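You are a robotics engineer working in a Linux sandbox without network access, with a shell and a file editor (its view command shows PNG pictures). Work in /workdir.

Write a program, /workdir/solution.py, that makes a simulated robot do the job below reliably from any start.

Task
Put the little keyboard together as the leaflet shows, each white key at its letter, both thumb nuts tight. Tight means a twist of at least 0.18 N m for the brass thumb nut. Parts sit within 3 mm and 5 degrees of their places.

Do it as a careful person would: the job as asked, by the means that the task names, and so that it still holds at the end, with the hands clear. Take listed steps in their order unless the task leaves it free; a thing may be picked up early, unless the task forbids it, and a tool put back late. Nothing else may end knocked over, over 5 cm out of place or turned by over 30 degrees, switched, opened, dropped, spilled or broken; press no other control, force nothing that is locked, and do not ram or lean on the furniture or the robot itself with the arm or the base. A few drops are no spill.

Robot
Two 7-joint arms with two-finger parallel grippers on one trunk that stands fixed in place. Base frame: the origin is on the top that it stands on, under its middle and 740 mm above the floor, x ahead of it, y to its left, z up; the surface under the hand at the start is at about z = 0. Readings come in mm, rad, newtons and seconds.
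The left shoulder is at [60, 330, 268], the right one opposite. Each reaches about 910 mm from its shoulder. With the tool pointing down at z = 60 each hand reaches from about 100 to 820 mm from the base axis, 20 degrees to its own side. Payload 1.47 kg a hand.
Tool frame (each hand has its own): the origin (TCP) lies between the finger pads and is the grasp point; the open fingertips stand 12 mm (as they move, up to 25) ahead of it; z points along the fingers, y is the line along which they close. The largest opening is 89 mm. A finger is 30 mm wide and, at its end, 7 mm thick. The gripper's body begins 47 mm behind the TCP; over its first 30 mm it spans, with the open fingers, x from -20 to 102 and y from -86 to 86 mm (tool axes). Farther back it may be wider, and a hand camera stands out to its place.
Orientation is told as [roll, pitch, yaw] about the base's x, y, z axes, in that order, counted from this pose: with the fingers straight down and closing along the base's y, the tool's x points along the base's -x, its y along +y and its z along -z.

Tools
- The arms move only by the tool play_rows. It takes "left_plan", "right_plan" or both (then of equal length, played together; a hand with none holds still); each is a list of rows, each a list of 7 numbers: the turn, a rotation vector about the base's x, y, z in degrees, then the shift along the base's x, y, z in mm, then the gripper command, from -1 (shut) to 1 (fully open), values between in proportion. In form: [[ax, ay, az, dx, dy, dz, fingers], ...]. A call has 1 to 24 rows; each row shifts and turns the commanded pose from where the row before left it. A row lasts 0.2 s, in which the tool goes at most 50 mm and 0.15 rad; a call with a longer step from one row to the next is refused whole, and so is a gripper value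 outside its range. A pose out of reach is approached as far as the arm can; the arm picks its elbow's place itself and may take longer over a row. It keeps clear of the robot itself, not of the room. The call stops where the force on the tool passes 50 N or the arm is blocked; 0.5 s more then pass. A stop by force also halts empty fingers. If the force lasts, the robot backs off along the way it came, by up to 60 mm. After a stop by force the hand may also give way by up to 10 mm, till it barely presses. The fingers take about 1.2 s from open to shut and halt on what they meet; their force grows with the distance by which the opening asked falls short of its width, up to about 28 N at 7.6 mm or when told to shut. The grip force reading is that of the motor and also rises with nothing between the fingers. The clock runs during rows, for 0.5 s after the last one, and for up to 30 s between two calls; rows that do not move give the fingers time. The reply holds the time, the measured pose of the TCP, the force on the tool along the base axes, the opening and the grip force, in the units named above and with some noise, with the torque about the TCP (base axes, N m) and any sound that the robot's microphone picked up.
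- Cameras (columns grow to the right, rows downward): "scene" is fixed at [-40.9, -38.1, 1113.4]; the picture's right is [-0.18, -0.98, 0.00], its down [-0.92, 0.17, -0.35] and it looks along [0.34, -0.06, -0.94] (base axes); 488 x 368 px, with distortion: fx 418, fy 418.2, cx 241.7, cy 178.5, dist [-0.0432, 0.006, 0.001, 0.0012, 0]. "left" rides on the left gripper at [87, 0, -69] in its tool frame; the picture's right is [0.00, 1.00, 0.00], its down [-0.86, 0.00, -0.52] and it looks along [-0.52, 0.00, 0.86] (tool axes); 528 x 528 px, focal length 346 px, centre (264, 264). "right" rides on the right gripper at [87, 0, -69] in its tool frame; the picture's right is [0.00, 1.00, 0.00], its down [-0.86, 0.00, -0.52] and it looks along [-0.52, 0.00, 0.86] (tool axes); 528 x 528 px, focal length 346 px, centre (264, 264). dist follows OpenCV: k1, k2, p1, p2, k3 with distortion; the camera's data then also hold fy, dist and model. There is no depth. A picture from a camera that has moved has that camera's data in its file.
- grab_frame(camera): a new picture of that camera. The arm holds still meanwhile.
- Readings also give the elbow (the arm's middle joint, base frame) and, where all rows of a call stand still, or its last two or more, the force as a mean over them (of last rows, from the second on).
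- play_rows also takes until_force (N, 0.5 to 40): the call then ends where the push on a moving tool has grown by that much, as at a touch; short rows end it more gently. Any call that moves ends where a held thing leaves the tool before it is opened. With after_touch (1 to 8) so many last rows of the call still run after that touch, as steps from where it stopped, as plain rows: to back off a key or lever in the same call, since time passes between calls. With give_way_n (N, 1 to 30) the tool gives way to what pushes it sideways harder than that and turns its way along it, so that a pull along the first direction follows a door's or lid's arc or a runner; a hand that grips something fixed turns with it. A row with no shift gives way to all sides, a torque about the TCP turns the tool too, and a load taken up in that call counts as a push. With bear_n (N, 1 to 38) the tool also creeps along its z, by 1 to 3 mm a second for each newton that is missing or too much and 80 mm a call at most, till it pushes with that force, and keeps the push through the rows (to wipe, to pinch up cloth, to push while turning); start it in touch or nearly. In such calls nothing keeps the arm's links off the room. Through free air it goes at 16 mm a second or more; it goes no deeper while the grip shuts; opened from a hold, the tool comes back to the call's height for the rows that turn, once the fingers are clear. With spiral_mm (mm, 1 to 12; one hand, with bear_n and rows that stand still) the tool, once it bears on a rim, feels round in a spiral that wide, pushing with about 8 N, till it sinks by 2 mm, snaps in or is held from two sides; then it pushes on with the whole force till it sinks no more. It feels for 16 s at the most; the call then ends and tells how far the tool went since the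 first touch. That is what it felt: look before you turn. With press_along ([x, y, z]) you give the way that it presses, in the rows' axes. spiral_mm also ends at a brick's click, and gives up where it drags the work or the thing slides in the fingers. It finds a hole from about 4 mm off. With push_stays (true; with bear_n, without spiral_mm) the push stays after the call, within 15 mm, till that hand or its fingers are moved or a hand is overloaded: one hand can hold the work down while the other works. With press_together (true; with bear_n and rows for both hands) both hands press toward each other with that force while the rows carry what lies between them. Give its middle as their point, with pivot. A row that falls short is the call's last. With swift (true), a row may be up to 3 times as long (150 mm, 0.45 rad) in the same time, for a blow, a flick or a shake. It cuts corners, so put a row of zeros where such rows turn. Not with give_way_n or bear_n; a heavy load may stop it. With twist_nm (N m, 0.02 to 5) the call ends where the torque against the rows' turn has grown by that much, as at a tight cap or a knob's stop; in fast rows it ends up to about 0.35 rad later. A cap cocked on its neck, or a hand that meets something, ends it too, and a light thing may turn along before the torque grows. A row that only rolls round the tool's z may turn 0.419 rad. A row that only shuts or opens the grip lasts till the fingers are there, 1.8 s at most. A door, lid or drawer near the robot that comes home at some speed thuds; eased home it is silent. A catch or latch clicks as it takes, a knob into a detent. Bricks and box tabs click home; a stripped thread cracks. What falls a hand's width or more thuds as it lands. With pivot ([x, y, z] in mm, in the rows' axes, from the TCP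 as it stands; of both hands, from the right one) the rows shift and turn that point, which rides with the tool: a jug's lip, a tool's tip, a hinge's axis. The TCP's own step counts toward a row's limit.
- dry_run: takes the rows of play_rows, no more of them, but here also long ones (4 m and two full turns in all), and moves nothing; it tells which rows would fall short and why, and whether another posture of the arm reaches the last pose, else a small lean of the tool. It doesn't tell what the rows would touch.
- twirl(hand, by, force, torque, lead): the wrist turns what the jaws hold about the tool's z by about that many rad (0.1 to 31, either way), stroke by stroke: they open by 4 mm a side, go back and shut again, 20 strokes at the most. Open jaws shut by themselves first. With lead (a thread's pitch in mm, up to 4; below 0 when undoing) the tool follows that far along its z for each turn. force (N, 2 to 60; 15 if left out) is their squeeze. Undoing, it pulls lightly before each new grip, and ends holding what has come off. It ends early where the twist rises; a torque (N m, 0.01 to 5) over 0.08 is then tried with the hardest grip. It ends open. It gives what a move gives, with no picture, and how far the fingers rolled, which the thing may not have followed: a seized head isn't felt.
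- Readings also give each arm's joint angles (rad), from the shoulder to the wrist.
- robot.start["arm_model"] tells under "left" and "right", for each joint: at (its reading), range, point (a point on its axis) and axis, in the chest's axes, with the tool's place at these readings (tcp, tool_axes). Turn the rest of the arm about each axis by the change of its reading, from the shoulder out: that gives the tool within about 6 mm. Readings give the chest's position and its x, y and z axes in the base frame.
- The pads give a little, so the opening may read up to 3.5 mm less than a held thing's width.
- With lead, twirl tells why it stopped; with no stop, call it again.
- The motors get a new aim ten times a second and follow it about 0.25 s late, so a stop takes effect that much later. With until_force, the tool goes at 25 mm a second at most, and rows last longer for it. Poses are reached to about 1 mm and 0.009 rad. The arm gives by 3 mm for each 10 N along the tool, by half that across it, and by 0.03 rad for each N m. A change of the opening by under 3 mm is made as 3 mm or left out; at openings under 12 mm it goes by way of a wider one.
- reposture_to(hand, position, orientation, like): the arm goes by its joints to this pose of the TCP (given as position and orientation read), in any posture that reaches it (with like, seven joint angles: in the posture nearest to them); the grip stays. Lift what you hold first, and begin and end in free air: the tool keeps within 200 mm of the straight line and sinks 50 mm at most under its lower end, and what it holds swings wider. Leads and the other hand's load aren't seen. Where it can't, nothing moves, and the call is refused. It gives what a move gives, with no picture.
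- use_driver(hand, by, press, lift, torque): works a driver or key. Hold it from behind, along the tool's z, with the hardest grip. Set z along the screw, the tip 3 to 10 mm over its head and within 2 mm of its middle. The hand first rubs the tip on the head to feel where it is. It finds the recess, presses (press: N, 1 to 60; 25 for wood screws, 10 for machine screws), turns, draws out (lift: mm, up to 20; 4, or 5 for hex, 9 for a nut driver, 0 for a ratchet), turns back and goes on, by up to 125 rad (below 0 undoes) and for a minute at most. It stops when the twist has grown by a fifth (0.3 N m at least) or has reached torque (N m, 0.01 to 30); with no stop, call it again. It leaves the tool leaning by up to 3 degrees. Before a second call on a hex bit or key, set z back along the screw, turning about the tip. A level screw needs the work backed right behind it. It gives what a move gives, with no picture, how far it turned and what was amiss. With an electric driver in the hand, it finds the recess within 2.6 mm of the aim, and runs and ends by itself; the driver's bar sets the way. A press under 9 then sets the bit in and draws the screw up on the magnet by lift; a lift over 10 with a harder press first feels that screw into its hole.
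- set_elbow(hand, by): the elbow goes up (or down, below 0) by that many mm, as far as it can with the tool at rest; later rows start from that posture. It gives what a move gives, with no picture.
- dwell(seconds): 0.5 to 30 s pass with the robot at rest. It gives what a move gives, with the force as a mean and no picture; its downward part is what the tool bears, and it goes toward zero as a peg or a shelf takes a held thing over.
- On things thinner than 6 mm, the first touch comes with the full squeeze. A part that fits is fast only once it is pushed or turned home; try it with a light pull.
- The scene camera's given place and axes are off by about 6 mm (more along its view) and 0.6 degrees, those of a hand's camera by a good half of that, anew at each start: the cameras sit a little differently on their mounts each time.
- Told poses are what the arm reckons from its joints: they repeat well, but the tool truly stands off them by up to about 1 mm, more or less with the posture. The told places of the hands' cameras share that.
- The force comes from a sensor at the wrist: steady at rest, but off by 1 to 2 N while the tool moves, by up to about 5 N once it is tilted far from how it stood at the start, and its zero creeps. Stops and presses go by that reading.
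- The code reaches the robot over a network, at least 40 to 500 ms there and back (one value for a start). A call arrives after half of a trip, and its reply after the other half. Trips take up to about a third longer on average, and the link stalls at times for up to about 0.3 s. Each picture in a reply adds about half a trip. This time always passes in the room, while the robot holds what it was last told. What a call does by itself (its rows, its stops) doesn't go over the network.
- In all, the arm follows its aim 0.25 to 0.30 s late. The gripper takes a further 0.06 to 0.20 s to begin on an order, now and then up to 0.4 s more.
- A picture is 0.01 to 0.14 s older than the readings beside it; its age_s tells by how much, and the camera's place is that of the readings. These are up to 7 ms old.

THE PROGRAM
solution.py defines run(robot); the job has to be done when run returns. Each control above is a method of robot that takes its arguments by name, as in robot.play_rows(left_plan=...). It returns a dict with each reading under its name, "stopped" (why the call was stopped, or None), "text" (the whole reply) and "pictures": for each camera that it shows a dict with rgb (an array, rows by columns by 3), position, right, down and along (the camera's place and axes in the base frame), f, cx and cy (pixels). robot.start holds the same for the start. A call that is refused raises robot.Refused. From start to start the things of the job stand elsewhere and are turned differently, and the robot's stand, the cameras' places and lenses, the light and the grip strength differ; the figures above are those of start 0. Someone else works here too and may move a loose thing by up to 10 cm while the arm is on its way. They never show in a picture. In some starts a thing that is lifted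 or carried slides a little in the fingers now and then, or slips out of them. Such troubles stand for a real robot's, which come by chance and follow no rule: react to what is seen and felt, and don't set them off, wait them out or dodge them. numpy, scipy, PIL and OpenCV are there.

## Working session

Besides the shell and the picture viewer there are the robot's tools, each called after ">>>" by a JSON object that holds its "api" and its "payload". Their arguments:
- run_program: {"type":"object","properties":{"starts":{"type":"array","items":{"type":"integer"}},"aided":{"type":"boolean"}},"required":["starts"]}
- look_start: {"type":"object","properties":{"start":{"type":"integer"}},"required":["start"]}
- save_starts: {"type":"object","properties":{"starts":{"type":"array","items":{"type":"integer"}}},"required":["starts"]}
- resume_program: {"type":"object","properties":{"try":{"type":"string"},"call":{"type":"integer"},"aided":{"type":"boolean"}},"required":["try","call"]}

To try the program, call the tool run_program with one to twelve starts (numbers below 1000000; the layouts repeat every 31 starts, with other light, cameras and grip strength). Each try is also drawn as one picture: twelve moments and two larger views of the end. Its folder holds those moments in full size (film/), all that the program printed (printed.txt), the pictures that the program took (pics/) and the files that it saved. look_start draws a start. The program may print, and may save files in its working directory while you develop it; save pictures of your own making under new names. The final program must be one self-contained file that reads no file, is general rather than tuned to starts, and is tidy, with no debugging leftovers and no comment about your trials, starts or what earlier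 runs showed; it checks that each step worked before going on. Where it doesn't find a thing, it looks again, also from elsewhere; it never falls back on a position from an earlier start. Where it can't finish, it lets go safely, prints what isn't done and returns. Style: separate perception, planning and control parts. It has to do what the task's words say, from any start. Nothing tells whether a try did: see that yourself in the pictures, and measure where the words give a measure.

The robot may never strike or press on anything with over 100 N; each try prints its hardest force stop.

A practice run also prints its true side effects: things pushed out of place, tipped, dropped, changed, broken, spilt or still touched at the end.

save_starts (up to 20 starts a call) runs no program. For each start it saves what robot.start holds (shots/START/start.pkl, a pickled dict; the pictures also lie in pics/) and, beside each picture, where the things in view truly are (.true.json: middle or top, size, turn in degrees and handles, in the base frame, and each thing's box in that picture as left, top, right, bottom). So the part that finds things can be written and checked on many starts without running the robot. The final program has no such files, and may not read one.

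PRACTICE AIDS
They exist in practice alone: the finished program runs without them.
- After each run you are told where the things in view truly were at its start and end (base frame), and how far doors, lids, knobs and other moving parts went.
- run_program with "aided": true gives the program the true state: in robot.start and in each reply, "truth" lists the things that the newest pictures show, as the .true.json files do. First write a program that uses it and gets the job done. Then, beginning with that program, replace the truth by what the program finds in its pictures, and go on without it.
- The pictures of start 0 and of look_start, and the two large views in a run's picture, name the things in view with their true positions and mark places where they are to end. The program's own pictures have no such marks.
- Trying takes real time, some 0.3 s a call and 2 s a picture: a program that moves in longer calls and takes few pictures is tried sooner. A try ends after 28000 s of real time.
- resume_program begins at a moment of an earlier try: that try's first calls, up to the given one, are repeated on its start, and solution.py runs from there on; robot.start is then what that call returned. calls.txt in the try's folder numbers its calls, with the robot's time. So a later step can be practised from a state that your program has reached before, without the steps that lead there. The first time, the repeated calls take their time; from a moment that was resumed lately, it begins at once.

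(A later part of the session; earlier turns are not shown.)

```bash
cd /workdir; cat src/20_kit.py
```

```text
# =============================================================================
# The kit's shapes
# =============================================================================
# Chassis frame: origin under its middle, x from the low to the high notes,
# y towards the hinge pins, z up. A part's axes are parallel to these when it
# is seated; a key's origin lies under its hole.

BOARD_SIZE = (360.0, 900.0)
BOARD_TOP = 11.0
BENCH_ENDS, BENCH_BACK = 690.0, 410.0  # from the board's middle; beyond them stands other furniture

KEY_PITCH = 23.5
KEYS_FROM, KEYS_TO = -60.0, 128.0
LANES = [3 * KEY_PITCH / 5] * 5 + [4 * KEY_PITCH / 7] * 7 + [KEY_PITCH]
PIN_X = KEYS_FROM + np.cumsum(LANES) - np.array(LANES) / 2
PIN_Y, PIN_TOP = 69.75, 41.0
STUD_X, STUD_TOP = (-73.0, 141.0), 57.2
WHEEL_X, WHEEL_Y, BLOCK_TOP = (-131.0, -95.0), -40.3, 50.5
KEY_SEAT, WHEEL_SEAT, COVER_SEAT, NUT_SEAT = 18.3, 42.5, 28.8, 45.6

WHITE_LANES = {"C": 0, "D": 2, "E": 4, "F": 5, "G": 7, "A": 9, "B": 11, "C'": 12}
BLACK_LANES = (1, 3, 6, 8, 10)
WHITE_HEIGHT, HEAD_WIDTH, BLACK_HEIGHT, BLACK_WIDTH, TAB_HEIGHT, TAB_WIDTH = 17.9, 22.5, 29.7, 11.4, 9.9, 12.0
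STICKER_Y, STICKER_RADIUS = -124.2, 8.5
WHEEL_RADIUS, WHEEL_WIDTH = 24.6, 13.8
COVER_SIZE = (236.0, 31.8, 17.0)
NUT_RADIUS, NUT_HEIGHT, NUT_COLLAR, NUT_THREAD = 13.0, 15.7, 5.1, 6.1


def head_x(letter):
    """Where a white key's head and its letter lie along the chassis."""
    return KEYS_FROM + KEY_PITCH * (list(WHITE_LANES).index(letter) + 0.5)


def head_offset(letter):
    return head_x(letter) - PIN_X[WHITE_LANES[letter]]


def chassis_shape():
    keys, deck, rail = (KEYS_FROM, KEYS_TO), 15.0, 18.6
    solids = [box((-155, 155), (-91.5, 91.5), (0, deck), "rounded")]
    solids += [prism((s * 155, s * 167), [(-93, 0), (93, 0), (93, 37), (-55, 37), (-93, 23)], "rounded")
               for s in (-1, 1)]
    solids += [box(keys, ys, (deck, rail), "felt") for ys in ((55.6, 77.6), (-22.2, -8.2), (-70.2, -42.2))]
    solids.append(box(keys, (-2.1, 47.7), (deck, 16.4), "circuit"))
    for x in PIN_X:
        rings = [circle((x, PIN_Y, z), r, count=8) for z, r in ((rail, 2), (35, 2), (PIN_TOP, 0.6))]
        solids.append(Solid(np.vstack(rings), "brass"))
    for x in STUD_X:
        solids.append(cylinder((x, PIN_Y, (deck + COVER_SEAT) / 2), 7.5, COVER_SEAT - deck, 2, 8, "rounded"))
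        solids.append(cylinder((x, PIN_Y, (COVER_SEAT + STUD_TOP) / 2), 3.1, STUD_TOP - COVER_SEAT, 2, 12, "steel"))
    solids += [box((-152.7, -73.3), ys, (deck, BLOCK_TOP), "block") for ys in ((-74, -69), (-11.2, -6.5))]
    for xs in ((-152.7, -139.5), (-122.5, -103.5), (-86.5, -73.3)):
        solids.append(box(xs, (WHEEL_Y - 3.6, WHEEL_Y + 3.6), (deck, 39.8), "block"))
        for s, end in ((-1, -69), (1, -11.2)):
            notch = [(WHEEL_Y + s * y, z) for y, z in ((7.4, BLOCK_TOP), (3.6, 46.8), (3.6, deck))]
            solids.append(prism(xs, [(end, deck), (end, BLOCK_TOP), *notch], "block"))
    marks = [(rectangle(keys, (-90.9, -74.5), deck), Z)]
    marks += [(circle((x, 22.6, 18), 4, count=10), Z) for x in PIN_X]
    for x in map(head_x, WHITE_LANES):
        solids.append(Solid([(x + s * half, y, z) for s in (-1, 1) for y in (-58.2, -50.2)
                             for half, z in ((8.6, rail), (8.6, 24.5), (5.1, 31.5))], "post"))
        marks.append((rectangle((x - 9.9, x + 9.9), (-90.9, -74.5), deck), Z))
    return Shape(solids, marks, spacing=4.0)


def key_tab():
    hole = circle((0, 0, TAB_HEIGHT), 2.6, count=12)
    return box((-TAB_WIDTH / 2, TAB_WIDTH / 2), (-17.3, 6.8), (0, TAB_HEIGHT)), (hole, Z)


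def white_key_shape(letter):
    middle, tail = head_offset(letter), (LANES[WHITE_LANES[letter]] - 1) / 2
    head = (middle - HEAD_WIDTH / 2, middle + HEAD_WIDTH / 2)
    tab, hole = key_tab()
    solids = [tab, box((-tail, tail), (-96, -17.3), (0, WHITE_HEIGHT)),
              box(head, (-140.2, -96), (0, WHITE_HEIGHT)), box(head, (-142, -140.2), (15.6, WHITE_HEIGHT))]
    sticker = circle((middle, STICKER_Y, WHITE_HEIGHT), STICKER_RADIUS, count=20)
    hollow = rectangle((middle - 9.3, middle + 9.3), (-138, -98), 0)
    return Shape(solids, [hole, (sticker, Z), (hollow, -Z)])


def black_key_shape():
    tab, hole = key_tab()
    profile = [(-95, 0), (-95, 18), (-90.3, BLACK_HEIGHT), (-17.3, BLACK_HEIGHT), (-17.3, 0)]
    return Shape([tab, prism((-BLACK_WIDTH / 2, BLACK_WIDTH / 2), profile)], [hole], spacing=2.0)


def wheel_shape():
    return Shape([cylinder((0, 0, 0), WHEEL_RADIUS, WHEEL_WIDTH, 0, 32),
                  cylinder((0, 0, 0), 2.8, 30, 0, 10, "steel")])


def cover_shape():
    length, width, height = COVER_SIZE
    reach = (STUD_X[1] - STUD_X[0]) / 2
    marks = [(circle((s * reach, 0, z), 3.7, count=12), normal)
             for s in (-1, 1) for z, normal in ((height, Z), (0, -Z))]
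    marks.append((rectangle((-96, 96), (-13, 13), 0), -Z))
    return Shape([box((-length / 2, length / 2), (-width / 2, width / 2), (0, height))], marks, spacing=3.5)


def nut_shape():
    rim = [circle((0, 0, z), NUT_RADIUS - knurl, count=32) for z, knurl in ((NUT_COLLAR, 0.2), (NUT_HEIGHT, 0.55))]
    solids = [Solid(np.vstack(rim)), cylinder((0, 0, NUT_COLLAR / 2), 7, NUT_COLLAR, 2, 12)]
    return Shape(solids, [(circle((0, 0, z), 3.1, count=12), n) for z, n in ((NUT_HEIGHT, Z), (0, -Z))])


def surroundings_shape():
    """The board with its rack, the bench with what borders it, and the leaflet, in the board's frame."""
    depth, width = np.array(BOARD_SIZE) / 2
    leaflet = [(depth + x, y, z) for x, z in ((24, 0), (160, 270), (200, 270), (200, 0)) for y in (-195, 240)]
    borders = [box((-900, 900), (s * BENCH_ENDS, s * 1200), (0, 200), "rounded") for s in (-1, 1)]
    borders.append(box((BENCH_BACK, 900), (-1200, 1200), (0, 900), "rounded"))
    return Shape([box((-depth, depth), (-width, width), (0, BOARD_TOP)),
                  box((-60, -18), (-300, -195), (BOARD_TOP, BOARD_TOP + 4)),
                  box((-900, 900), (-1200, 1200), (-300, 0), "rounded"), Solid(leaflet), *borders], spacing=8.0)


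CHASSIS, SURROUNDINGS = chassis_shape(), surroundings_shape()
SHOULDERS = np.array([(60.0, 330.0), (60.0, -330.0)])
STAND = Shape([cylinder((*place, 160), 66, 320) for place in SHOULDERS] + [cylinder((10, 0, 500), 50, 1000)],
              spacing=25.0)

# The hand, in its tool frame.
FULL_OPENING = 89.0
CAMERA_PLACE, CAMERA_SLANT = np.array([87.0, 0.0, -69.0]), 0.543


def fingertip(opening):
    """How far the fingertips stand ahead of the TCP; they swing on 55 mm links."""
    return np.sqrt(55 ** 2 - (35.5 - (FULL_OPENING - opening) / 2) ** 2) - 30


@functools.lru_cache(maxsize=None)
def finger_solids(opening):
    half, tip = opening / 2, fingertip(opening)
    outlines = [(15, [(half, tip), (half + 7, tip), (half + 7, tip - 40), (half, tip - 40)]),
                (15, [(half, tip - 8.5), (half + 10.3, tip - 8.5), (half + 11, tip - 17),
                      (half + 11, tip - 41), (half, tip - 41)]),
                (17, [(half + 4, tip - 40), (half + 17, tip - 40), (half + 42, tip - 72),
                      (45, -100), (10, -80), (half + 1, tip - 52)])]
    return [prism((-width, width), [(s * y, z) for y, z in outline])
            for s in (-1, 1) for width, outline in outlines]


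def pad_edges(opening):
    """Points on the edges of the pads that stand out in the hand's picture, their tangents, and the way out."""
    tip = fingertip(opening) - 2
    rows = [((x, s * opening / 2, tip), X, Z) for s in (-1, 1) for x in np.arange(-11, 12, 1.5)]
    rows += [((-14.35, s * opening / 2, tip - z), Z, -X) for s in (-1, 1) for z in np.arange(3, 30, 1.5)]
    return [np.array(column) for column in zip(*rows)]


@functools.lru_cache(maxsize=None)
def hand_shape(narrow, wide):
    """The room that the hand takes up while its fingers move between two openings."""
    fingers = [Solid(np.r_[a.corners, b.corners]) for a, b in zip(finger_solids(narrow), finger_solids(wide))]
    return Shape(fingers + [box((-20, 20), (-45, 45), (-80, -47)), box((-40, 40), (-52, 52), (-150, -77)),
                            box((-68, -40), (-25, 25), (-140, -85)), box((20, 110), (-30, 30), (-125, -47)),
                            cylinder((0, 0, -225), 50, 150, 2, 8)], spacing=6.0)


class Grip:
    """A way to hold a part: where the fingertips end, where they point, and the camera's side."""

    def __init__(self, tips, along, camera_side, width, cost=0.0, lean=0.0, seats=False):
        tips = np.array(tips) - 12 * abs(np.sin(lean)) * along
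        axes = np.c_[camera_side, np.cross(along, camera_side), along]
        self.tool = pose(tips, axes) @ turn(Y * lean) @ shift(z=-fingertip(width))
        self.along, self.width, self.cost, self.seats = along, round(width, 1), cost + abs(lean), seats


def spare_grips(tips, along, across, width, cost=0.5):
    """Grips that serve to move a part or to turn it over, though not to seat it."""
    return [Grip(tips, along, side * across, width, cost, lean)
            for side in (1, -1) for lean in (0, -0.18, 0.18, -0.35, 0.35, -0.7, 0.7)]


def tab_grips():
    """Grips on a key's tab, for when nothing else of it is free."""
    return [grip for side in (-1, 1)
            for grip in spare_grips((side * 2.5, 0, TAB_HEIGHT / 2), side * X, Y, TAB_HEIGHT, 1.5)
            + spare_grips((0, 0, TAB_HEIGHT / 2 + side * 2.5), side * Z, Y, TAB_WIDTH, 1.5)]


def turns(axis, count):
    return [turn(axis * 2 * np.pi * k / count) for k in range(count)]


class Part:
    """One loose piece of the kit, and what is known of it.

    paint, footprints: its colour, and the lengths and widths of the patch that it may show from above
    doubt: how easily shadows and other things pass for it
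    rests: the ways in which it may lie when that patch runs along x
    symmetries: the turns that leave it as it is
    entry, leeway: how high over its seat it first meets the chassis, and from how far it finds its own way
    pose, last_seen: where it lies loose, and where it is to be looked for
    seated: its pose in the chassis' frame, once it is in place
    """

    letter, axis, doubt, leeway, needs_turning = None, None, 0.0, 3.5, False
    symmetries = [np.eye(4)]

    def __init__(self, name, shape, seat):
        self.name, self.shape, self.seat = name, shape, seat
        self.pose, self.last_seen, self.seated = None, None, None
        points = np.random.default_rng(0).uniform(shape.low, shape.high, (400, 3))
        self.core = points[shape.distance(points) < -1.5]

    def misfit(self, where):
        """How far a pose in the chassis' frame is from the seat: distance and angle."""
        distance = np.linalg.norm(apply(where, self.shape.middle) - apply(self.seat, self.shape.middle))
        if self.axis is not None:
            return distance, min(angle_between((where @ s)[:3, :3] @ self.axis, self.axis) for s in self.symmetries)
        return distance, min(np.linalg.norm(turn_vector(where @ s)) for s in self.symmetries)

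    def fits(self, where, distance=2.5, angle=0.07):
        return bool(np.less(self.misfit(where), (distance, angle)).all())


class WhiteKey(Part):
    paint, footprints, entry = "white", [(146, 18)], PIN_TOP - KEY_SEAT
    rests = [turn(Z * np.pi / 2) @ way @ roll for roll in turns(Y, 8) for way in turns(Z, 2)]

    def __init__(self, letter):
        lane = WHITE_LANES[letter]
        super().__init__(f"white key {letter}", white_key_shape(letter), shift(PIN_X[lane], PIN_Y, KEY_SEAT))
        self.letter, tail = letter, LANES[lane] - 1
        self.grips = [Grip((0, y, WHITE_HEIGHT - depth), -Z, Y, tail, abs(y + 68) / 100 + (12 - depth) / 40, seats=True)
                      for y in (-76, -68, -56, -40) for depth in (12, 8)]
        for y in (-68, -40):
            self.grips += spare_grips((0, y, 7), -Z, Y, tail) + spare_grips((0, y, 11), Z, Y, tail)
        for side, shallow in itertools.product((-1, 1), (0, 4, 6.5)):
            tips = (head_offset(letter) - side * shallow, -118, WHITE_HEIGHT / 2)
            self.grips += spare_grips(tips, side * X, Y, WHITE_HEIGHT, 0.5 + shallow / 20)
        for side in (-1, 1):
            self.grips += spare_grips((side * 2.5, -34, WHITE_HEIGHT / 2), side * X, Y, WHITE_HEIGHT, 1.0)
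            self.grips += spare_grips((head_offset(letter), -122, 9 + side * 2), side * Z, Y, HEAD_WIDTH, 1.0)
        self.grips += tab_grips()


class BlackKey(Part):
    paint, footprints, doubt, entry = "black", [(100, 15), (90, 30)], 0.08, PIN_TOP - KEY_SEAT
    rests = [turn(Z * np.pi / 2) @ way @ roll for roll in turns(Y, 4) for way in turns(Z, 2)]

    def __init__(self, number, lane):
        super().__init__(f"black key {number}", black_key_shape(), shift(PIN_X[lane], PIN_Y, KEY_SEAT))
        self.grips = [Grip((0, y, BLACK_HEIGHT - 10), -Z, Y, BLACK_WIDTH, abs(y + 56) / 100, seats=True)
                      for y in (-76, -66, -56, -46, -36)]
        for y in (-78, -56, -36):
            self.grips += spare_grips((0, y, 15), -Z, Y, BLACK_WIDTH, 0.5 + abs(y + 56) / 100)
        self.grips += spare_grips((0, -36, 12), Z, Y, BLACK_WIDTH) + tab_grips()
        for side in (-1, 1):
            self.grips += spare_grips((side * 2.5, -80, BLACK_HEIGHT / 2), side * X, Y, BLACK_HEIGHT)
            self.grips += spare_grips((side * 2.5, -32, BLACK_HEIGHT / 2), side * X, Y, BLACK_HEIGHT, 0.7)


class Wheel(Part):
    footprints, entry, leeway, axis = [(42, 42)], BLOCK_TOP + WHEEL_RADIUS - WHEEL_SEAT, 7.0, X
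    rests = turns(Z, 12)[:6] + [way @ turn(Y * 1.25) for way in turns(Z, 4)]
    symmetries = [way @ roll for way in turns(Z, 2) for roll in turns(X, 24)]

    def __init__(self, name, paint, x):
        super().__init__(name, wheel_shape(), shift(x, WHEEL_Y, WHEEL_SEAT))
        self.paint = paint
        self.grips = [Grip((0, 0, 10), -Z, Y, WHEEL_WIDTH, seats=True)]
        self.grips += spare_grips((-4, 0, 0), -X, Z, 2 * WHEEL_RADIUS)


class Cover(Part):
    paint, footprints, entry = "red", [(236, 30)], STUD_TOP - COVER_SEAT
    rests, symmetries = turns(X, 4), turns(Z, 2)

    def __init__(self):
        super().__init__("hinge cover", cover_shape(), shift(np.mean(STUD_X), PIN_Y, COVER_SEAT))
        _, width, height = COVER_SIZE
        self.grips = [Grip((76, 0, height - 8), -Z, side * X, width, seats=True) for side in (-1, 1)]
        for x in (0, 45, 80):
            self.grips += spare_grips((x, 0, height - 11), -Z, X, width, 0.5 + x / 100)
        self.grips += spare_grips((25, 0, 11), Z, X, width)
        for side in (-1, 1):
            self.grips += spare_grips((25, 0, height / 2), side * Y, X, height)


class Nut(Part):
    paint, footprints, entry, leeway, axis = "brass", [(26, 26)], STUD_TOP - NUT_SEAT, 9.0, Z
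    rests = turns(X, 2) + [way @ turn(X * np.pi / 2) for way in turns(Z, 8)]
    symmetries = turns(Z, 12)

    def __init__(self, number, x):
        super().__init__(f"thumb nut {number}", nut_shape(), shift(x, PIN_Y, NUT_SEAT))
        self.needs_turning = True
        self.grips = [Grip((0, 0, NUT_HEIGHT - depth), -Z, X, 2 * NUT_RADIUS, (10 - depth) / 10, seats=True)
                      for depth in (10, 7)]
        self.grips += spare_grips((0, 0, NUT_HEIGHT - 10), -Z, X, 2 * NUT_RADIUS)
        self.grips += [Grip((0, 0, 4), Z, X, 14, 0.5), Grip((0, -4, -11), -Y, Z, 14, 0.5),
                       Grip((0, -4, -11), -Y, -Z, 14, 0.5)]


def kit():
    """The parts, in the order of the leaflet."""
    return ([WhiteKey(letter) for letter in WHITE_LANES]
            + [BlackKey(k + 1, lane) for k, lane in enumerate(BLACK_LANES)]
            + [Wheel("pitch wheel", "orange", WHEEL_X[0]), Wheel("modulation wheel", "grey", WHEEL_X[1]), Cover()]
            + [Nut(k + 1, x) for k, x in enumerate(STUD_X)])
```

```bash
cd /workdir; cat src/50_planning.py src/60_control.py
```

```text
CLEAR_HEIGHT = 100.0  # hand and load stay above this on their way
APPROACH = 32.0
ARMS_APART = 270.0
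WIDEST_SWING = 3.1  # of a joint, in one move
MEETING_PLACE = np.array([400.0, 0.0, 190.0])


def lean(tool):
    return angle_between(tool[:3, 2], -Z)


def backed_off(tool, distance):
    return tool @ shift(z=-distance)


def hand_at(tool, narrow, wide):
    return [(hand_shape(int(narrow), round(wide)), tool)]


class Hold:
    """A part in a hand: the grip, and the part's pose in the tool frame."""

    def __init__(self, part, grip, symmetry):
        self.part, self.grip, self.width = part, grip, grip.width
        self.pose = inverse(symmetry @ grip.tool)
        self.release = self.width + 5.5

    def take(self, local):
        """Notes where the part stood in the tool frame as the pads closed on it and centred it."""
        off = difference(local @ inverse(self.pose), np.eye(4))
        self.pose = nudged(np.eye(4), off * (1, 0, 1, 0, 1, 0)) @ self.pose


def lowest_point(tool, hold):
    low = apply(tool, hand_shape(10, 89).corners)[:, 2].min()
    return min(low, apply(tool @ hold.pose, hold.part.shape.corners)[:, 2].min()) if hold else low


def lifted(tool, hold=None):
    """The pose raised until hand and load are clear of all that lies on the bench."""
    return shift(z=max(0, CLEAR_HEIGHT - lowest_point(tool, hold))) @ tool


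def overview_pose(x, y, height=420.0):
    """The tool's pose that has the camera look straight down from a place."""
    return shift(x, y, height) @ turn(-Y * CAMERA_SLANT) @ FINGERS_DOWN @ pose(-CAMERA_PLACE)


class Planner:
    """Chooses hands, grips, places and ways. An arm is given by its Kinematics."""

    def __init__(self, bench, arms):
        self.bench, self.arms = bench, arms
        self.uses = collections.Counter()  # how often an arm has tried a grip

    def other(self, arm):
        return next(a for a in self.arms if a is not arm)

    def room(self, placed, but=None):
        return gap(placed, self.bench.obstacles(but))

    def parking(self, arm):
        board_y = 0 if self.bench.board is None else self.bench.board[1, 3]
        return arm.from_polar([arm.side * np.clip(0.6 + arm.side * board_y / 400, 0, 1.1), 260, 280, 0, 0, 0])

    def reaches(self, arm, *tools):
        """Whether an arm gets to these poses and stays away from the other one, which is parked."""
        other = self.other(arm)
        taken = np.linspace(other.shoulder[:2], self.parking(other)[:2, 3], 5)
        apart = min(np.linalg.norm(taken - tool[:2, 3], axis=1).min() for tool in tools)
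        return apart > ARMS_APART and arm.reaches(*tools)

    def way(self, arm, joints, target, hold, depth=2):
        """The poses by which an arm that moves by its joints gets to a target with no dip, brush or wide swing."""
        end = arm.solve(target)
        if end is None or depth == 0 or self.bench.board is None:
            return [target]
        tools = [arm.forward(joints + share * (end - joints))[0] for share in np.linspace(0, 1, 9)]
        moved = [thing for tool in tools[1:-1]
                 for thing in hand_at(tool, 10, 89) + ([(hold.part.shape, tool @ hold.pose)] if hold else [])]
        brushes = gap(moved, self.bench.obstacles()[-2:]) < 15
        dips = min(lowest_point(tool, hold) for tool in tools) < CLEAR_HEIGHT - 12
        if not (brushes or dips or np.abs(end - joints).max() > WIDEST_SWING):
            return [target]
        middle = arm.polar(tools[len(tools) // 2])
        radius, height = (arm.polar(tools[0]) + arm.polar(target))[1:3] / 2
        middle[1:3] = (np.clip(radius, 330, 450), height + 60) if brushes else (radius, height + 10)
        via = lifted(arm.from_polar(middle), hold)
        if arm.solve(via) is None:
            return [target]
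        return self.way(arm, joints, via, hold, depth - 1) + self.way(arm, arm.solve(via), target, hold, depth - 1)

    def viewpoints(self, arm, point, height=165.0):
        """Two poses from which an arm's camera sees a point from near by and from either side."""
        bearing, radius = arm.polar(pose(point))[:2]
        poses = []
        for side in (-1, 1):
            for nearer in range(0, 200, 20):
                reach = np.clip(radius, 215, 650) - nearer
                tool = arm.from_polar([bearing + side * 60 / reach, reach, height, 0, 0, -side * 60 / reach])
                if self.reaches(arm, tool) and self.room(hand_at(tool, 89, 89)) > 20:
                    poses.append(tool)
                    break
        return poses

    def seating(self, arm, hold):
        """The seat for a held part in the chassis' frame, and how far above it the fingers must let go."""
        if not hold.grip.seats:
            return None
        seats = [hold.part.seat @ symmetry for symmetry in hold.part.symmetries]
        options = [(seat, self.bench.chassis @ seat @ inverse(hold.pose)) for seat in seats]
        options = [(seat, tool) for seat, tool in options if lean(tool) < 0.22]
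        for seat, tool in sorted(options, key=lambda o: lean(o[1]) + 0.02 * abs(arm.polar(o[1])[5])):
            if self.reaches(arm, tool, lifted(tool, hold)):
                for drop in range(13):
                    if self.room(hand_at(shift(z=drop) @ tool, hold.width, hold.release), hold.part) > 0.7:
                        return seat, drop
        return None

    def grasp_opening(self, part, tool, width):
        """The widest opening with which the fingers fit around a part, and the room that they then have."""
        rooms = [(self.room(hand_at(tool, width, width + extra), part), width + extra) for extra in (18, 13, 8, 5)]
        room, opening = max(rooms, key=lambda r: min(r[0], (r[1] - width) / 2, 4))
        return opening, room

    def pick(self, part, where, busy=None, direct=False):
        """The best arm, hold and opening to take a part that lies at a pose, or None."""
        options = []
        for symmetry, grip in itertools.product(part.symmetries, part.grips):
            tool = where @ symmetry @ grip.tool
            if lean(tool) < 1.0 and (grip.seats or not direct):
                for arm in self.arms:
                    _, radius, _, _, _, spin = arm.polar(tool)
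                    cost = (grip.cost + lean(tool) + 0.05 * (arm is not busy) + 0.03 * abs(spin)
                            + max(0, radius - 600) / 300 + (0 if grip.seats else 2 if grip.along[2] < 0 else 4)
                            + 0.3 * max(0, self.uses[arm, grip] - 1))
                    options.append((cost, arm, Hold(part, grip, symmetry), tool))
        best, least = None, np.inf
        for cost, arm, hold, tool in sorted(options, key=lambda o: o[0]):
            if cost >= least:
                break
            before = backed_off(tool, APPROACH)
            if not self.reaches(arm, tool, before, lifted(before), lifted(tool, hold)):
                continue
            opening, room = self.grasp_opening(part, tool, hold.width)
            if room < -1 or gap(hand_at(tool, opening, opening), [(part.shape, where)]) < 1:
                continue
            cost += 0.1 * max(0, 3 - room) ** 2.5 + 0.02 * (hold.width + 18 - opening)
            if hold.grip.seats:
                seating = self.seating(arm, hold)
                cost += 0.05 * seating[1] if seating else np.inf if direct else 2
            elif hold.grip.along[2] >= 0 and cost < least and not self.handover(arm, hold):
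                cost += 3
            if cost < least:
                best, least = (arm, hold, opening), cost
        return best

    def resting_place(self, arm, hold):
        """The tool's pose that sets a held part on a free spot of the board, handy for seating it."""
        part, bench, down = hold.part, self.bench, hold.grip.along
        rest = turn(unit(np.cross(down, -Z) + 1e-6 * Y) * angle_between(down, -Z)) @ pose(-part.shape.middle)
        rest = shift(z=-apply(rest, part.shape.corners)[:, 2].min()) @ rest
        plan = Plan(bench.board[:2, 3] - (240, 520), bench.board[:2, 3] + (240, 520), 4)
        free = bench.board_margin(plan.points) > -8
        for shape, where in bench.obstacles(part):
            points = apply(inverse(where), plan.points[free] + Z * (BOARD_TOP + 7))
            free[free] = shape.distance(points) > 5
        space = cv2.distanceTransform(free.astype(np.uint8), cv2.DIST_L2, 3) * plan.cell
        takers = [a for a in self.arms
                  if any(self.seating(a, Hold(part, grip, np.eye(4))) for grip in part.grips)] or self.arms
        options = []
        for spot in plan.points[::5, ::5][space[::5, ::5] > 20]:
            strain = {a: max(0, abs(np.hypot(*(spot - a.shoulder)[:2]) - 450) - 130) / 100 for a in self.arms}
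            for way in turns(Z, 8):
                where = pose(spot + Z * BOARD_TOP, bench.chassis[:3, :3]) @ way @ rest
                room = plan.read(space, apply(where, part.core)).min()
                if room > 16:
                    options.append((strain[arm] + min(strain[a] for a in takers) + 0.1 * abs(heading(way[:3, 0]))
                                    - min(room, 40) / 40 + np.linalg.norm(spot - bench.chassis[:3, 3]) / 2000, where))
        makeshifts = []
        for _, where in sorted(options, key=lambda o: o[0])[:400]:
            tools = [where @ symmetry @ inverse(hold.pose) for symmetry in part.symmetries]
            tool = min(tools, key=lambda t: lean(t) + 0.02 * abs(arm.polar(t)[5]))
            if (self.reaches(arm, tool, lifted(tool, hold))
                    and self.room(hand_at(tool, hold.width, hold.width + 13), part) > 1):
                if self.pick(part, where, direct=down[2] < 0):
                    return tool
                makeshifts.append(tool)
                if len(makeshifts) > 40:
                    break
        return makeshifts[0] if makeshifts else None

    def handover(self, giver, hold):
        """How the other hand takes a part from nearer its top: the giving tool's pose and the new hold, or None."""
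        part, taker, options = hold.part, self.other(giver), []
        for symmetry, grip in itertools.product(part.symmetries, part.grips):
            relative = hold.pose @ symmetry @ grip.tool
            apart = angle_between(Z, relative[:3, 2])
            if apart > 1.3 and grip.along[2] < hold.grip.along[2]:
                options.append((grip.cost + abs(apart - 1.6) + 0.2 * abs(relative[0, 2] * relative[1, 2]),
                                relative, Hold(part, grip, symmetry)))
        giving = hand_at(np.eye(4), hold.width, hold.width + 13)
        for _, relative, taken in sorted(options, key=lambda o: o[0]):
            if gap(giving, hand_at(relative, taken.width, taken.width + 18)) < 4:
                continue
            across = unit(Z - relative[:3, 2]) * taker.side
            up = 0.1 * (X + relative[:3, 0]) - Z - relative[:3, 2]
            up = unit(up - across * (up @ across))
            for yaw in (0, 0.4, -0.4, 0.8, -0.8):
                tool = (pose(MEETING_PLACE) @ turn(Z * yaw) @ pose(axes=[np.cross(across, up), across, up])
                        @ shift(z=-fingertip(hold.width)))
                if (giver.reaches(tool, backed_off(tool, 50))
                        and taker.reaches(tool @ relative, backed_off(tool @ relative, 50))):
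                    return tool, taken
        return None


# =============================================================================
# Control
# =============================================================================

MAX_ROWS = 24
ROW_TURN = 0.14
TOUCH_FORCE = 5.0


class Setback(Exception):
    """A step did not work; the job looks again and starts it anew."""


class Link:
    """The connection to the robot; it keeps the newest readings."""

    def __init__(self, robot):
        self.robot = robot
        self.readings = robot.start

    def call(self, control, **arguments):
        try:
            self.readings = getattr(self.robot, control)(**arguments)
        except self.robot.Refused as refusal:
            raise Setback(f"{control} was refused: {refusal}") from refusal
        return self.readings


class Arm:
    """Moves one arm and keeps track of the pose that it was last told to take, and of what it holds."""

    def __init__(self, link, name):
        self.link, self.name = link, name
        self.kinematics = Kinematics(link.robot.start, name)
        self.camera = Camera()
        self.hold = None
        self.asked_opening = self.opening
        self.aim, self.aim_weight = self.tool, 1

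    def reading(self, what):
        return np.array(self.link.readings[f"{self.name}_{what}"], float)

    @property
    def tool(self):
        axes = Rotation.from_euler("xyz", self.reading("orientation")).as_matrix() @ np.diag([-1, 1, -1.0])
        return pose(self.reading("position"), axes)

    @property
    def opening(self):
        return float(self.reading("opening"))

    @property
    def joints(self):
        return self.reading("joint angles")

    @property
    def load(self):
        """What it holds, as a list of (shape, pose) pairs."""
        return [(self.hold.part.shape, self.tool @ self.hold.pose)] if self.hold else []

    def look(self):
        picture = self.link.robot.grab_frame(camera=self.name)["pictures"][self.name]
        return View(picture, self.camera, self.tool, self.opening)

    def play(self, steps, **options):
        """Plays steps of shift and turn; gives the reason if they were stopped."""
        fingers = float(np.clip(2 * self.asked_opening / FULL_OPENING - 1, -1, 1))
        for first in range(0, len(steps), MAX_ROWS):
            batch = steps[first:first + MAX_ROWS]
            rows = [[*np.degrees(s[3:]).tolist(), *s[:3].tolist(), fingers] for s in batch]
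            stopped = self.link.call("play_rows", **{f"{self.name}_plan": rows}, **options)["stopped"]
            if stopped:
                self.aim, self.aim_weight = self.tool, 0
                return stopped
            for step in batch:
                self.aim = nudged(self.aim, step)
        self.settle_aim()
        return None

    def settle_aim(self):
        """Averages the readings in free air, which scatter about the commanded pose."""
        if np.linalg.norm(self.reading("contact_force")) > 4 + 4 * lean(self.aim):
            return
        error = difference(self.tool, self.aim)
        if np.abs(error[:3]).max() > 2 or np.abs(error[3:]).max() > 0.02:
            self.aim_weight = 0
        self.aim_weight = min(self.aim_weight + 1, 8)
        self.aim = nudged(self.aim, error / self.aim_weight)

    def steps_to(self, target, stride):
        step = difference(target, self.aim)
        count = int(max(np.linalg.norm(step[:3]) / stride, np.linalg.norm(step[3:]) / ROW_TURN)) + 1
        return [step / count] * count

    def check(self, stopped=None):
        if self.hold and self.opening < self.hold.width - 4.5:
            raise Setback("it left the fingers")
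        if stopped:
            raise Setback(f"the arm stopped: {stopped}")

    def move(self, target, stride=25.0):
        """Goes straight to a pose near by."""
        self.check(self.play(self.steps_to(target, stride)))

    def feel(self, target, stride=4.0, force=TOUCH_FORCE):
        """Goes straight towards a pose until it touches something; gives the distance that is left."""
        self.play(self.steps_to(target, stride), until_force=force)
        self.check()
        return float(np.linalg.norm(difference(target, self.tool)[:3]))

    def feel_for_hole(self):
        """Rubs what it holds round in a spiral until it sinks."""
        self.play([np.zeros(6)] * 2, bear_n=6, spiral_mm=5)
        note("spiral", "", self.opening, self.tool)  #DEV
        self.aim, self.aim_weight = self.tool, 0
        self.check()

    def reposture(self, target):
        """Goes to a pose by the joints, into the elbow-up posture."""
        joints = self.kinematics.solve(target)
        if joints is None:
            raise Setback("the place is out of reach")
        orientation = Rotation.from_matrix(target[:3, :3] @ np.diag([-1, 1, -1.0])).as_euler("xyz")
        reply = self.link.call("reposture_to", hand=self.name, position=target[:3, 3].tolist(),
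                               orientation=orientation.tolist(), like=joints.tolist())
        self.aim, self.aim_weight = self.tool, 1
        self.check(reply["stopped"])

    def set_opening(self, opening):
        self.asked_opening = opening
        if abs(self.opening - opening) > 2:
            self.play([np.zeros(6)] * 2)

    def grasp(self, hold, where):
        """Shuts the fingers on a part at a pose; tells whether what they met is as wide as the part."""
        wide = self.asked_opening
        self.set_opening(0)
        note("grasp", hold.part.name, self.opening, self.tool)  #DEV
        if -3.5 < self.opening - hold.width < 2.5:
            self.hold = hold
            hold.take(inverse(self.tool) @ where)
        else:
            self.set_opening(wide)
        return self.hold is not None

    def release(self, opening):
        self.hold = None
        self.set_opening(opening)

    def screw(self, torque, lead):
        """Turns what is between the fingers on; tells whether the twist rose to the torque."""
        self.hold, stopped = None, None
        for _ in range(5):
            stopped = self.link.call("twirl", hand=self.name, by=31, force=15, torque=torque, lead=lead)["stopped"]
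            note("twirl", stopped, self.opening, self.tool)  #DEV
            if stopped:
                break
        self.aim, self.aim_weight, self.asked_opening = self.tool, 1, self.opening
        return "torque" in (stopped or "")
```

```bash
cd /workdir; cat src/70_job.py; cat runs/016_start230/printed.txt; cat runs/016_start247/printed.txt
```

```text
# =============================================================================
# The job
# =============================================================================

ATTEMPTS = 8
SWEEPS = ((370, 80), (440, 10), (300, 80))  # where rows of views from high up begin
PROBES = (0, 0, 0.9, -0.9, 1.7, -1.7)  # tries at a seat, along the tool's x, where the camera judges worst
NUT_TORQUE, NUT_LEAD = 0.25, 1.0


class Job:
    def __init__(self, robot):
        link = Link(robot)
        self.arms = {arm.kinematics: arm for arm in (Arm(link, "left"), Arm(link, "right"))}
        self.bench = Bench()
        self.planner = Planner(self.bench, list(self.arms))
        self.busy = None

    # ----- Getting about -----

    def rise(self, arm):
        if lowest_point(arm.aim, arm.hold) < CLEAR_HEIGHT - 5:
            arm.move(lifted(arm.aim, arm.hold))

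    def travel(self, arm, target):
        self.rise(arm)
        for via in self.planner.way(arm.kinematics, arm.joints, target, arm.hold):
            arm.reposture(via)

    def park(self, arm):
        self.travel(arm, self.planner.parking(arm.kinematics))

    def use(self, kinematics):
        """The arm to work with; the other one gets out of its way."""
        if self.busy not in (None, kinematics):
            self.park(self.arms[self.busy])
        self.busy = kinematics
        return self.arms[kinematics]

    def nearest(self, point):
        return min(self.arms, key=lambda k: np.hypot(*(point - k.shoulder)[:2]))

    def look_from(self, arm, tool):
        self.travel(arm, tool)
        if not arm.hold:
            arm.set_opening(FULL_OPENING)
        return arm.look()

    # ----- Finding things -----

    def overview(self, x, y):
        """A view straight down from high up, from as near to a place as the board reaches."""
        if self.bench.board is not None:
            y = np.clip(y, *(self.bench.board[1, 3] + np.array([-0.5, 0.5]) * BOARD_SIZE[1]))
        arm = self.use(self.nearest(np.array([x, y, 0])))
        return self.look_from(arm, overview_pose(x, y))

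    def sweep(self, x, first):
        """A row of views from high up: first ahead of the robot, then on to the board's ends."""
        views = [self.overview(x, side * y) for side in (1, -1) for y in (first, first + 160)]
        if self.bench.board is None:
            self.bench.board = find_board(views)
        return views + [self.overview(x, side * y) for side in (-1, 1)
                        for y in np.arange(first + 320, side * self.bench.board[1, 3] + 560, 160)]

    def learn_camera(self, arm, views):
        """Looks at the chassis from several sides to learn an arm's camera; tells whether the views agree."""
        bearing, radius = arm.kinematics.polar(self.bench.chassis)[:2]
        views = [view for view in views if view.camera is arm.camera]
        for height, spin in ((200, 0), (135, -1.8), (135, 0), (135, 1.8)):
            tool = arm.kinematics.from_polar([bearing, min(radius, 620), height, 0, 0, spin])
            views.append(self.look_from(arm, tool))
        chassis, error = calibrate(arm.camera, views, self.bench.chassis)
        note("calibrate", arm.name, error, chassis, None, difference(arm.camera.mount, np.eye(4)))  #DEV
        if error > 0.72:
            return False
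        self.bench.chassis = chassis
        learn_colours(arm.camera, views, chassis)
        return True

    def survey(self):
        """Finds the board and the chassis, learns both cameras on the chassis, then finds the parts."""
        bench = self.bench
        for arm in sorted(self.arms.values(), key=lambda a: -a.tool[1, 3] * a.kinematics.side):
            arm.reposture(arm.kinematics.from_polar([0.3 * arm.kinematics.side, 280, 330, 0, 0, 0]))
        for track in SWEEPS:
            views = self.sweep(*track)
            for arm in self.arms.values():
                find_fingers(arm.camera, [view for view in views if view.camera is arm.camera])
            bench.chassis, bench.board = find_chassis(views), find_board(views)
            if bench.chassis is not None and all(self.learn_camera(self.use(k), views) for k in reversed(self.arms)):
                break
        else:
            raise Setback("the chassis is nowhere to be seen")
        bench.board = find_board(views)
        bench.search_all(views)

    def look_over_chassis(self):
        """Two views that show all of the assembly."""
        for _ in range(3):
            chassis = self.bench.chassis
            arm = self.use(self.nearest(chassis[:3, 3]))
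            views = [self.look_from(arm, overview_pose(*apply(chassis, (x, 0, 0))[:2], 300)) for x in (-70, 70)]
            if self.chassis_stayed(arm, views):
                return views
        raise Setback("the chassis cannot be made out")

    def chassis_stayed(self, arm, views, obstacles=()):
        """Tells whether the views show the chassis where it was; if they do not, finds it again from high up."""
        if self.bench.track_chassis(views, obstacles):
            return True
        x, y = self.bench.chassis[:2, 3]
        for aside in (0, 70, -70):
            view = self.look_from(arm, overview_pose(x, y + aside * arm.kinematics.side))
            if self.bench.relocate_chassis(view, arm.load):
                return False
        raise Setback("the chassis is nowhere to be seen")

    def search_everywhere(self, part, track):
        """Looks for a part all over the bench and, unless it is clearly seen there, on the assembly."""
        part.last_seen = None
        views = self.look_over_chassis()
        if not self.bench.search(part, self.sweep(*track), self.bench.whole_plan()):
            self.bench.search_assembly(part, views)

    def find(self, part):
        """Finds a loose part from near by, looking ever more widely if need be; gives the views."""
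        for round_ in range(5):
            if part.last_seen is not None:
                point = apply(part.last_seen, part.shape.middle)
                plan = self.planner.pick(part, part.last_seen, self.busy)
                arm = self.use(plan[0] if plan else self.nearest(point))
                views = [self.look_from(arm, tool) for tool in self.planner.viewpoints(arm.kinematics, point)]
                if views and self.bench.locate(part, views):
                    if np.linalg.norm(apply(part.pose, part.shape.middle) - point) < 50:
                        return views
                    continue
                if round_ == 0 and self.bench.locate(part, [self.overview(370, point[1] + y) for y in (-70, 70)]):
                    continue
            self.search_everywhere(part, SWEEPS[1 + round_ % 2])
        raise Setback("it is nowhere to be seen")

    # ----- Handling parts -----

    def pick(self, part, views):
        plan = self.planner.pick(part, part.pose, self.busy)
        if plan is None:
            self.bench.swap_twins(part)
            raise Setback("no hand can take it where it lies")
        kinematics, hold, opening = plan
        self.planner.uses[kinematics, hold.grip] += 1
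        arm = self.use(kinematics)
        before = backed_off(part.pose @ inverse(hold.pose), APPROACH)
        self.travel(arm, lifted(before))
        arm.set_opening(opening)
        arm.move(before)
        if not self.bench.still_there(part, views, arm.look()):
            raise Setback("it is no longer where it was")
        target = part.pose @ inverse(hold.pose)
        if arm.feel(target) > 3 or not arm.grasp(hold, part.pose):
            arm.move(before)
            raise Setback("the fingers did not get it")
        part.pose = None
        arm.move(shift(z=20) @ arm.aim, stride=8)
        self.rise(arm)
        return arm

    def measure_hold(self, arm):
        """Looks how the part sits between the fingers; gives the view."""
        view = arm.look()
        found = find_in_hand(arm.hold.part, arm.hold.pose, view, self.bench.things()[:1])
        if found is None:
            raise Setback("it does not sit in the fingers as it should")
        arm.hold.pose = found
        return view

    def deliver(self, arm):
        """Seats what the arm holds, or brings it a step nearer to that."""
        if self.planner.seating(arm.kinematics, arm.hold):
            self.seat(arm)
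            return
        self.measure_hold(arm)
        plan = arm.hold.grip.along[2] >= 0 and self.planner.handover(arm.kinematics, arm.hold)
        if plan:
            self.deliver(self.hand_over(arm, *plan))
        else:
            self.set_down(arm)

    def set_down(self, arm):
        hold = arm.hold
        target = self.planner.resting_place(arm.kinematics, hold)
        if target is None:
            target = self.bench.settled(hold.part, arm.tool @ hold.pose, 0) @ inverse(hold.pose)
        self.travel(arm, lifted(target, hold))
        arm.move(shift(z=25) @ target)
        arm.feel(shift(z=-2) @ target, stride=2.5)
        hold.part.last_seen = hold.part.pose = arm.tool @ hold.pose
        arm.release(hold.width + 13)
        arm.move(backed_off(arm.aim, APPROACH))

    def hand_over(self, giver, offering, hold):
        """Holds a part out at a pose and has the other hand take a new hold of it; gives that arm."""
        taker = self.arms[self.planner.other(giver.kinematics)]
        self.travel(giver, offering)
        self.measure_hold(giver)
        taking = giver.tool @ giver.hold.pose @ inverse(hold.pose)
        taker.set_opening(hold.width + 18)
        try:
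            self.travel(taker, backed_off(taking, 50))
            if taker.feel(taking) > 3 or not taker.grasp(hold, taking @ hold.pose):
                raise Setback("the other hand did not get it")
            giver.release(giver.hold.width + 13)
        finally:
            empty, full = (giver, taker) if taker.hold else (taker, giver)
            self.busy = full.kinematics
            empty.move(backed_off(empty.aim, 50))
            self.park(empty)
        return taker

    def line_up(self, arm, probe):
        """Brings the held part just over its seat; gives the tool's pose at the seat and the height to let go at."""
        hold, stage = arm.hold, 0
        for _ in range(8):
            if stage and not self.chassis_stayed(arm, [self.measure_hold(arm)], arm.load):
                stage = 0
            seating = self.planner.seating(arm.kinematics, hold)
            if seating is None:
                raise Setback("it cannot be seated as it is held")
            target = self.bench.chassis @ seating[0] @ inverse(hold.pose) @ shift(probe)
            aside = np.linalg.norm(difference(target, arm.aim)[:2])
            if stage:
                arm.move(shift(z=hold.part.entry + (9, 3)[stage - 1]) @ target)
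            elif aside > 10 or lowest_point(arm.aim, hold) > CLEAR_HEIGHT - 5:
                self.travel(arm, lifted(target, hold))
            if stage == 2:
                return target, seating[1]
            stage += 1
        raise Setback("the chassis cannot be made out")

    def seat(self, arm):
        hold, part = arm.hold, arm.hold.part
        for probe in PROBES:
            target, drop = self.line_up(arm, probe)
            if arm.feel(shift(z=drop or -0.5) @ target, stride=2) > part.leeway and part.needs_turning:
                arm.feel_for_hole()
            note("down", part.name, drop, arm.tool, None, difference(arm.tool, target))  #DEV
            self.measure_hold(arm)
            local = inverse(self.bench.chassis) @ arm.tool @ hold.pose
            if part.fits(local, drop + part.leeway, 0.08):
                break
        else:
            raise Setback("it does not go into its seat")
        part.last_seen = self.bench.chassis @ part.seat
        arm.release(hold.release)
        if part.needs_turning:
            self.tighten(arm, part, local)
        self.confirm(arm, part)

    def tighten(self, arm, nut, local):
        """Centres the open hand on a nut that sits on its stud, and turns it tight."""
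        height = np.clip(local[2, 3] - NUT_SEAT, 0, NUT_THREAD)
        target = (pose(apply(self.bench.chassis @ nut.seat, Z * height)) @ turn(Z * heading(arm.aim[:3, 0]))
                  @ nut.grips[0].tool)
        arm.set_opening(2 * NUT_RADIUS + 10)
        if np.linalg.norm(difference(target, arm.aim)[:3]) > 20:
            self.travel(arm, lifted(target))
        if arm.feel(target) > 3 or not arm.screw(NUT_TORQUE, NUT_LEAD):
            raise Setback("it did not get tight")
        nut.needs_turning = False

    def confirm(self, arm, part):
        """Takes the hand off a part and looks whether it sits."""
        arm.move(shift(z=15) @ arm.aim, stride=8)
        self.rise(arm)
        arm.set_opening(FULL_OPENING)
        view = arm.look()
        if self.chassis_stayed(arm, [view], [(part.shape, part.last_seen)]):
            self.bench.set_seated(part, self.bench.sits(part, [view]))
        part.last_seen = self.bench.chassis @ part.seat

    def recover(self):
        """Gets both hands empty and clear after a setback."""
        for arm in self.arms.values():
            if arm.hold:
                arm.play([np.zeros(6)] * 3)
                hold = arm.hold
                if arm.opening < hold.width - 4.5:
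                    hold.part.last_seen = self.bench.settled(hold.part, arm.tool @ hold.pose)
                    arm.hold = None
                else:
                    self.set_down(arm)
            self.rise(arm)

    def advance(self, part):
        """Looks where a part is, and does what is to be done with it next."""
        views = self.find(part)
        local = inverse(self.bench.chassis) @ part.pose
        if part.needs_turning and part.fits(local, part.leeway, 0.15):
            self.tighten(self.arms[self.busy], part, local)
            self.confirm(self.arms[self.busy], part)
        elif part.fits(local):
            self.bench.set_seated(part, local)
        elif isinstance(part, Nut) and not part.needs_turning:
            part.needs_turning = True
        else:
            self.deliver(self.pick(part, views))

    def mount(self, part):
        """Puts one part in its place, starting anew after each setback."""
        if skip(part): return  #DEV
        for attempt in range(ATTEMPTS):
            if part.seated is None:
                try:
                    self.recover()
                    if attempt == ATTEMPTS // 2:
                        self.search_everywhere(part, SWEEPS[0])
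                    self.advance(part)
                except Setback as setback:
                    print(f"{part.name}: {setback}")
        if part.seated is None:
            raise Setback(f"the {part.name} could not be put in its place")

    def inspect(self):
        """Looks over all that has been seated; what does not sit counts as loose again."""
        bench, views = self.bench, self.look_over_chassis()
        for part in bench.parts:
            if part.seated is not None and bench.sits(part, views) is None:
                part.last_seen = bench.chassis @ part.seated
                bench.set_seated(part, None)

    def assemble(self):
        self.survey()
        parts = self.bench.parts
        for stage in ([part for part in parts if not isinstance(part, (Cover, Nut))], parts):
            for part in stage:
                self.mount(part)
            self.inspect()

    def leave(self):
        """Sets down what is still held and takes both hands out of the way."""
        for _ in range(3):
            try:
                self.recover()
                for arm in self.arms.values():
                    self.park(arm)
                return
            except Setback as setback:
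                print(f"Clearing the hands: {setback}")


def run(robot):
    job = Job(robot)
    try:
        job.assemble()
    except Setback as setback:
        print(f"Stopped: {setback}")
    finally:
        job.leave()
    missing = [part.name for part in job.bench.parts if part.seated is None]
    print("Not in place: " + ", ".join(missing) if missing else "The keyboard is put together.")
white key A: it is no longer where it was
black key 5: the fingers did not get it
black key 5: the fingers did not get it
black key 5: the fingers did not get it
black key 5: the fingers did not get it
black key 5: the fingers did not get it
black key 5: the fingers did not get it
black key 5: the fingers did not get it
black key 5: the fingers did not get it
Stopped: the black key 5 could not be put in its place
Not in place: black key 5, pitch wheel, modulation wheel, hinge cover, thumb nut 1, thumb nut 2
thumb nut 1: it left the fingers
thumb nut 1: no hand can take it where it lies
thumb nut 2: no hand can take it where it lies
thumb nut 2: no hand can take it where it lies
thumb nut 2: no hand can take it where it lies
thumb nut 2: no hand can take it where it lies
thumb nut 2: no hand can take it where it lies
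thumb nut 2: no hand can take it where it lies
thumb nut 2: no hand can take it where it lies
thumb nut 2: no hand can take it where it lies
Stopped: the thumb nut 2 could not be put in its place
Not in place: thumb nut 2
```

```bash
cd /workdir; ls runs/016_start230 runs/016_start230/film; ls runs/016_start230/pics | tail -40; tail -60 runs/016_start230/calls.txt
```

```text
runs/016_start230:
calls.txt
film
film.png
pics
printed.txt
solution.py

runs/016_start230/film:
00_0s.png
01_28s.png
02_54s.png
03_109s.png
04_137s.png
05_171s.png
06_233s.png
07_292s.png
08_367s.png
09_453s.png
10_562s.png
11_676s.png
434_left.json
434_left.png
436_left.json
436_left.png
438_left.json
438_left.png
443_right.json
443_right.png
445_right.json
445_right.png
447_right.json
447_right.png
450_left.json
450_left.png
452_left.json
452_left.png
454_left.json
454_left.png
456_left.json
456_left.png
460_left.json
460_left.png
467_left.json
467_left.png
469_left.json
469_left.png
473_left.json
473_left.png
479_left.json
479_left.png
481_left.json
481_left.png
485_left.json
485_left.png
492_right.json
492_right.png
494_right.json
494_right.png
498_right.json
498_right.png
400 592.4 s play_rows
401 592.5 s grab_frame
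402 594.8 s reposture_to
403 594.9 s grab_frame
404 596.2 s reposture_to
405 596.3 s grab_frame
406 597.9 s reposture_to
407 599.4 s reposture_to
408 599.5 s grab_frame
409 601.1 s reposture_to
410 601.2 s grab_frame
411 609.1 s reposture_to
412 609.2 s grab_frame
413 611.2 s reposture_to
414 611.2 s grab_frame
415 614.1 s reposture_to
416 616.1 s play_rows
417 617.1 s play_rows
418 617.2 s grab_frame
419 619.7 s play_rows
420 620.5 s play_rows
421 621.5 s play_rows
422 623.2 s reposture_to
423 625.2 s play_rows
424 625.3 s grab_frame
425 627.3 s reposture_to
426 627.4 s grab_frame
427 631.0 s reposture_to
428 633.0 s play_rows
429 634.0 s play_rows
430 634.1 s grab_frame
431 636.7 s play_rows
432 637.7 s play_rows
433 638.7 s play_rows
434 640.5 s reposture_to
435 642.6 s play_rows
436 642.7 s grab_frame
437 643.8 s reposture_to
438 643.9 s grab_frame
439 646.7 s reposture_to
440 648.7 s play_rows
441 649.8 s play_rows
442 649.9 s grab_frame
443 652.5 s play_rows
444 653.5 s play_rows
445 654.5 s play_rows
446 657.3 s reposture_to
447 660.1 s reposture_to
448 660.2 s grab_frame
449 661.4 s reposture_to
450 661.5 s grab_frame
451 665.0 s reposture_to
452 667.0 s play_rows
453 668.0 s play_rows
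454 668.1 s grab_frame
455 670.7 s play_rows
456 671.7 s play_rows
457 672.7 s play_rows
458 673.6 s reposture_to
459 676.4 s reposture_to
```

```bash
cd /workdir; ls runs/016_start247/pics | tail -5; tail -110 runs/016_start247/calls.txt | cut -c1-200; cat dev/show.py
```

```text
651_right.png
653_right.json
653_right.png
655_right.json
655_right.png
498 737.3 s grab_frame
499 739.2 s reposture_to
500 739.3 s grab_frame
501 742.3 s reposture_to
502 742.4 s grab_frame
503 744.2 s reposture_to
504 744.3 s grab_frame
505 746.9 s reposture_to
506 749.2 s reposture_to
507 749.3 s grab_frame
508 750.8 s reposture_to
509 750.9 s grab_frame
510 752.6 s reposture_to
511 756.5 s reposture_to
512 756.6 s grab_frame
513 758.8 s reposture_to
514 758.9 s grab_frame
515 760.6 s reposture_to
516 760.7 s grab_frame
517 762.4 s reposture_to
518 762.5 s grab_frame
519 764.7 s reposture_to
520 764.8 s grab_frame
521 772.2 s reposture_to
522 772.3 s grab_frame
523 773.5 s reposture_to
524 773.6 s grab_frame
525 777.5 s reposture_to
526 777.6 s grab_frame
527 779.7 s reposture_to
528 779.8 s grab_frame
529 782.3 s reposture_to
530 784.1 s play_rows
531 785.4 s play_rows
532 785.5 s grab_frame
533 788.0 s play_rows
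534 789.6 s play_rows
535 790.9 s play_rows
536 792.1 s play_rows
537 795.1 s reposture_to
538 795.2 s grab_frame
539 796.3 s play_rows
540 796.4 s grab_frame
541 798.3 s play_rows
542 800.1 s play_rows
543 800.2 s grab_frame
544 801.5 s play_rows
545 802.8 s play_rows
546 803.6 s play_rows
547 869.9 s twirl
548 932.6 s twirl
549 967.1 s twirl
550 968.1 s play_rows
551 968.9 s play_rows
552 970.8 s play_rows
553 970.9 s grab_frame
554 973.1 s reposture_to
555 973.2 s grab_frame
556 975.2 s reposture_to
557 975.3 s grab_frame
558 978.1 s reposture_to
559 978.2 s grab_frame
560 980.2 s reposture_to
561 980.3 s grab_frame
562 982.5 s reposture_to
563 982.6 s grab_frame
564 983.8 s reposture_to
565 983.9 s grab_frame
566 986.1 s reposture_to
567 986.2 s grab_frame
568 987.4 s reposture_to
569 987.5 s grab_frame
570 990.6 s reposture_to
571 990.7 s grab_frame
572 992.6 s reposture_to
573 992.6 s grab_frame
574 995.2 s reposture_to
575 997.4 s reposture_to
576 997.5 s grab_frame
577 998.9 s reposture_to
578 998.9 s grab_frame
579 1000.7 s reposture_to
580 1003.8 s reposture_to
581 1003.8 s grab_frame
582 1005.4 s reposture_to
583 1005.5 s grab_frame
584 1007.5 s reposture_to
585 1007.6 s grab_frame
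586 1010.1 s reposture_to
587 1010.1 s grab_frame
588 1011.5 s reposture_to
589 1011.6 s grab_frame
590 1018.8 s reposture_to
591 1018.9 s grab_frame
592 1020.1 s reposture_to
593 1020.1 s grab_frame
594 1023.2 s reposture_to
595 1023.3 s grab_frame
596 1025.3 s reposture_to
597 1025.4 s grab_frame
598 1027.7 s reposture_to
599 1027.8 s grab_frame
600 1029.0 s reposture_to
601 1029.0 s grab_frame
602 1031.9 s reposture_to
603 1032.0 s grab_frame
604 1033.2 s reposture_to
605 1033.3 s grab_frame
606 1034.8 s reposture_to
607 1037.7 s reposture_to
import sys,pickle,cv2,numpy as np
def load(f):
    if f.endswith('.pkl'): return pickle.load(open(f,'rb'))[0]['rgb']
    return cv2.imread(f)[...,::-1]
if __name__=='__main__':
    sc=float(sys.argv[1]); gam=float(sys.argv[2]); cols=int(sys.argv[3])
    ims=[load(f)[::-1,::-1] for f in sys.argv[4:]]
    ims=[cv2.resize((255*(i/255.)**gam).astype(np.uint8),None,fx=sc,fy=sc,interpolation=cv2.INTER_CUBIC if sc>1 else cv2.INTER_AREA) for i in ims]
    while len(ims)%cols: ims.append(ims[0]*0)
    M=np.vstack([np.hstack(ims[i:i+cols]) for i in range(0,len(ims),cols)])
    cv2.imwrite('v/a.png',M[...,::-1])
```

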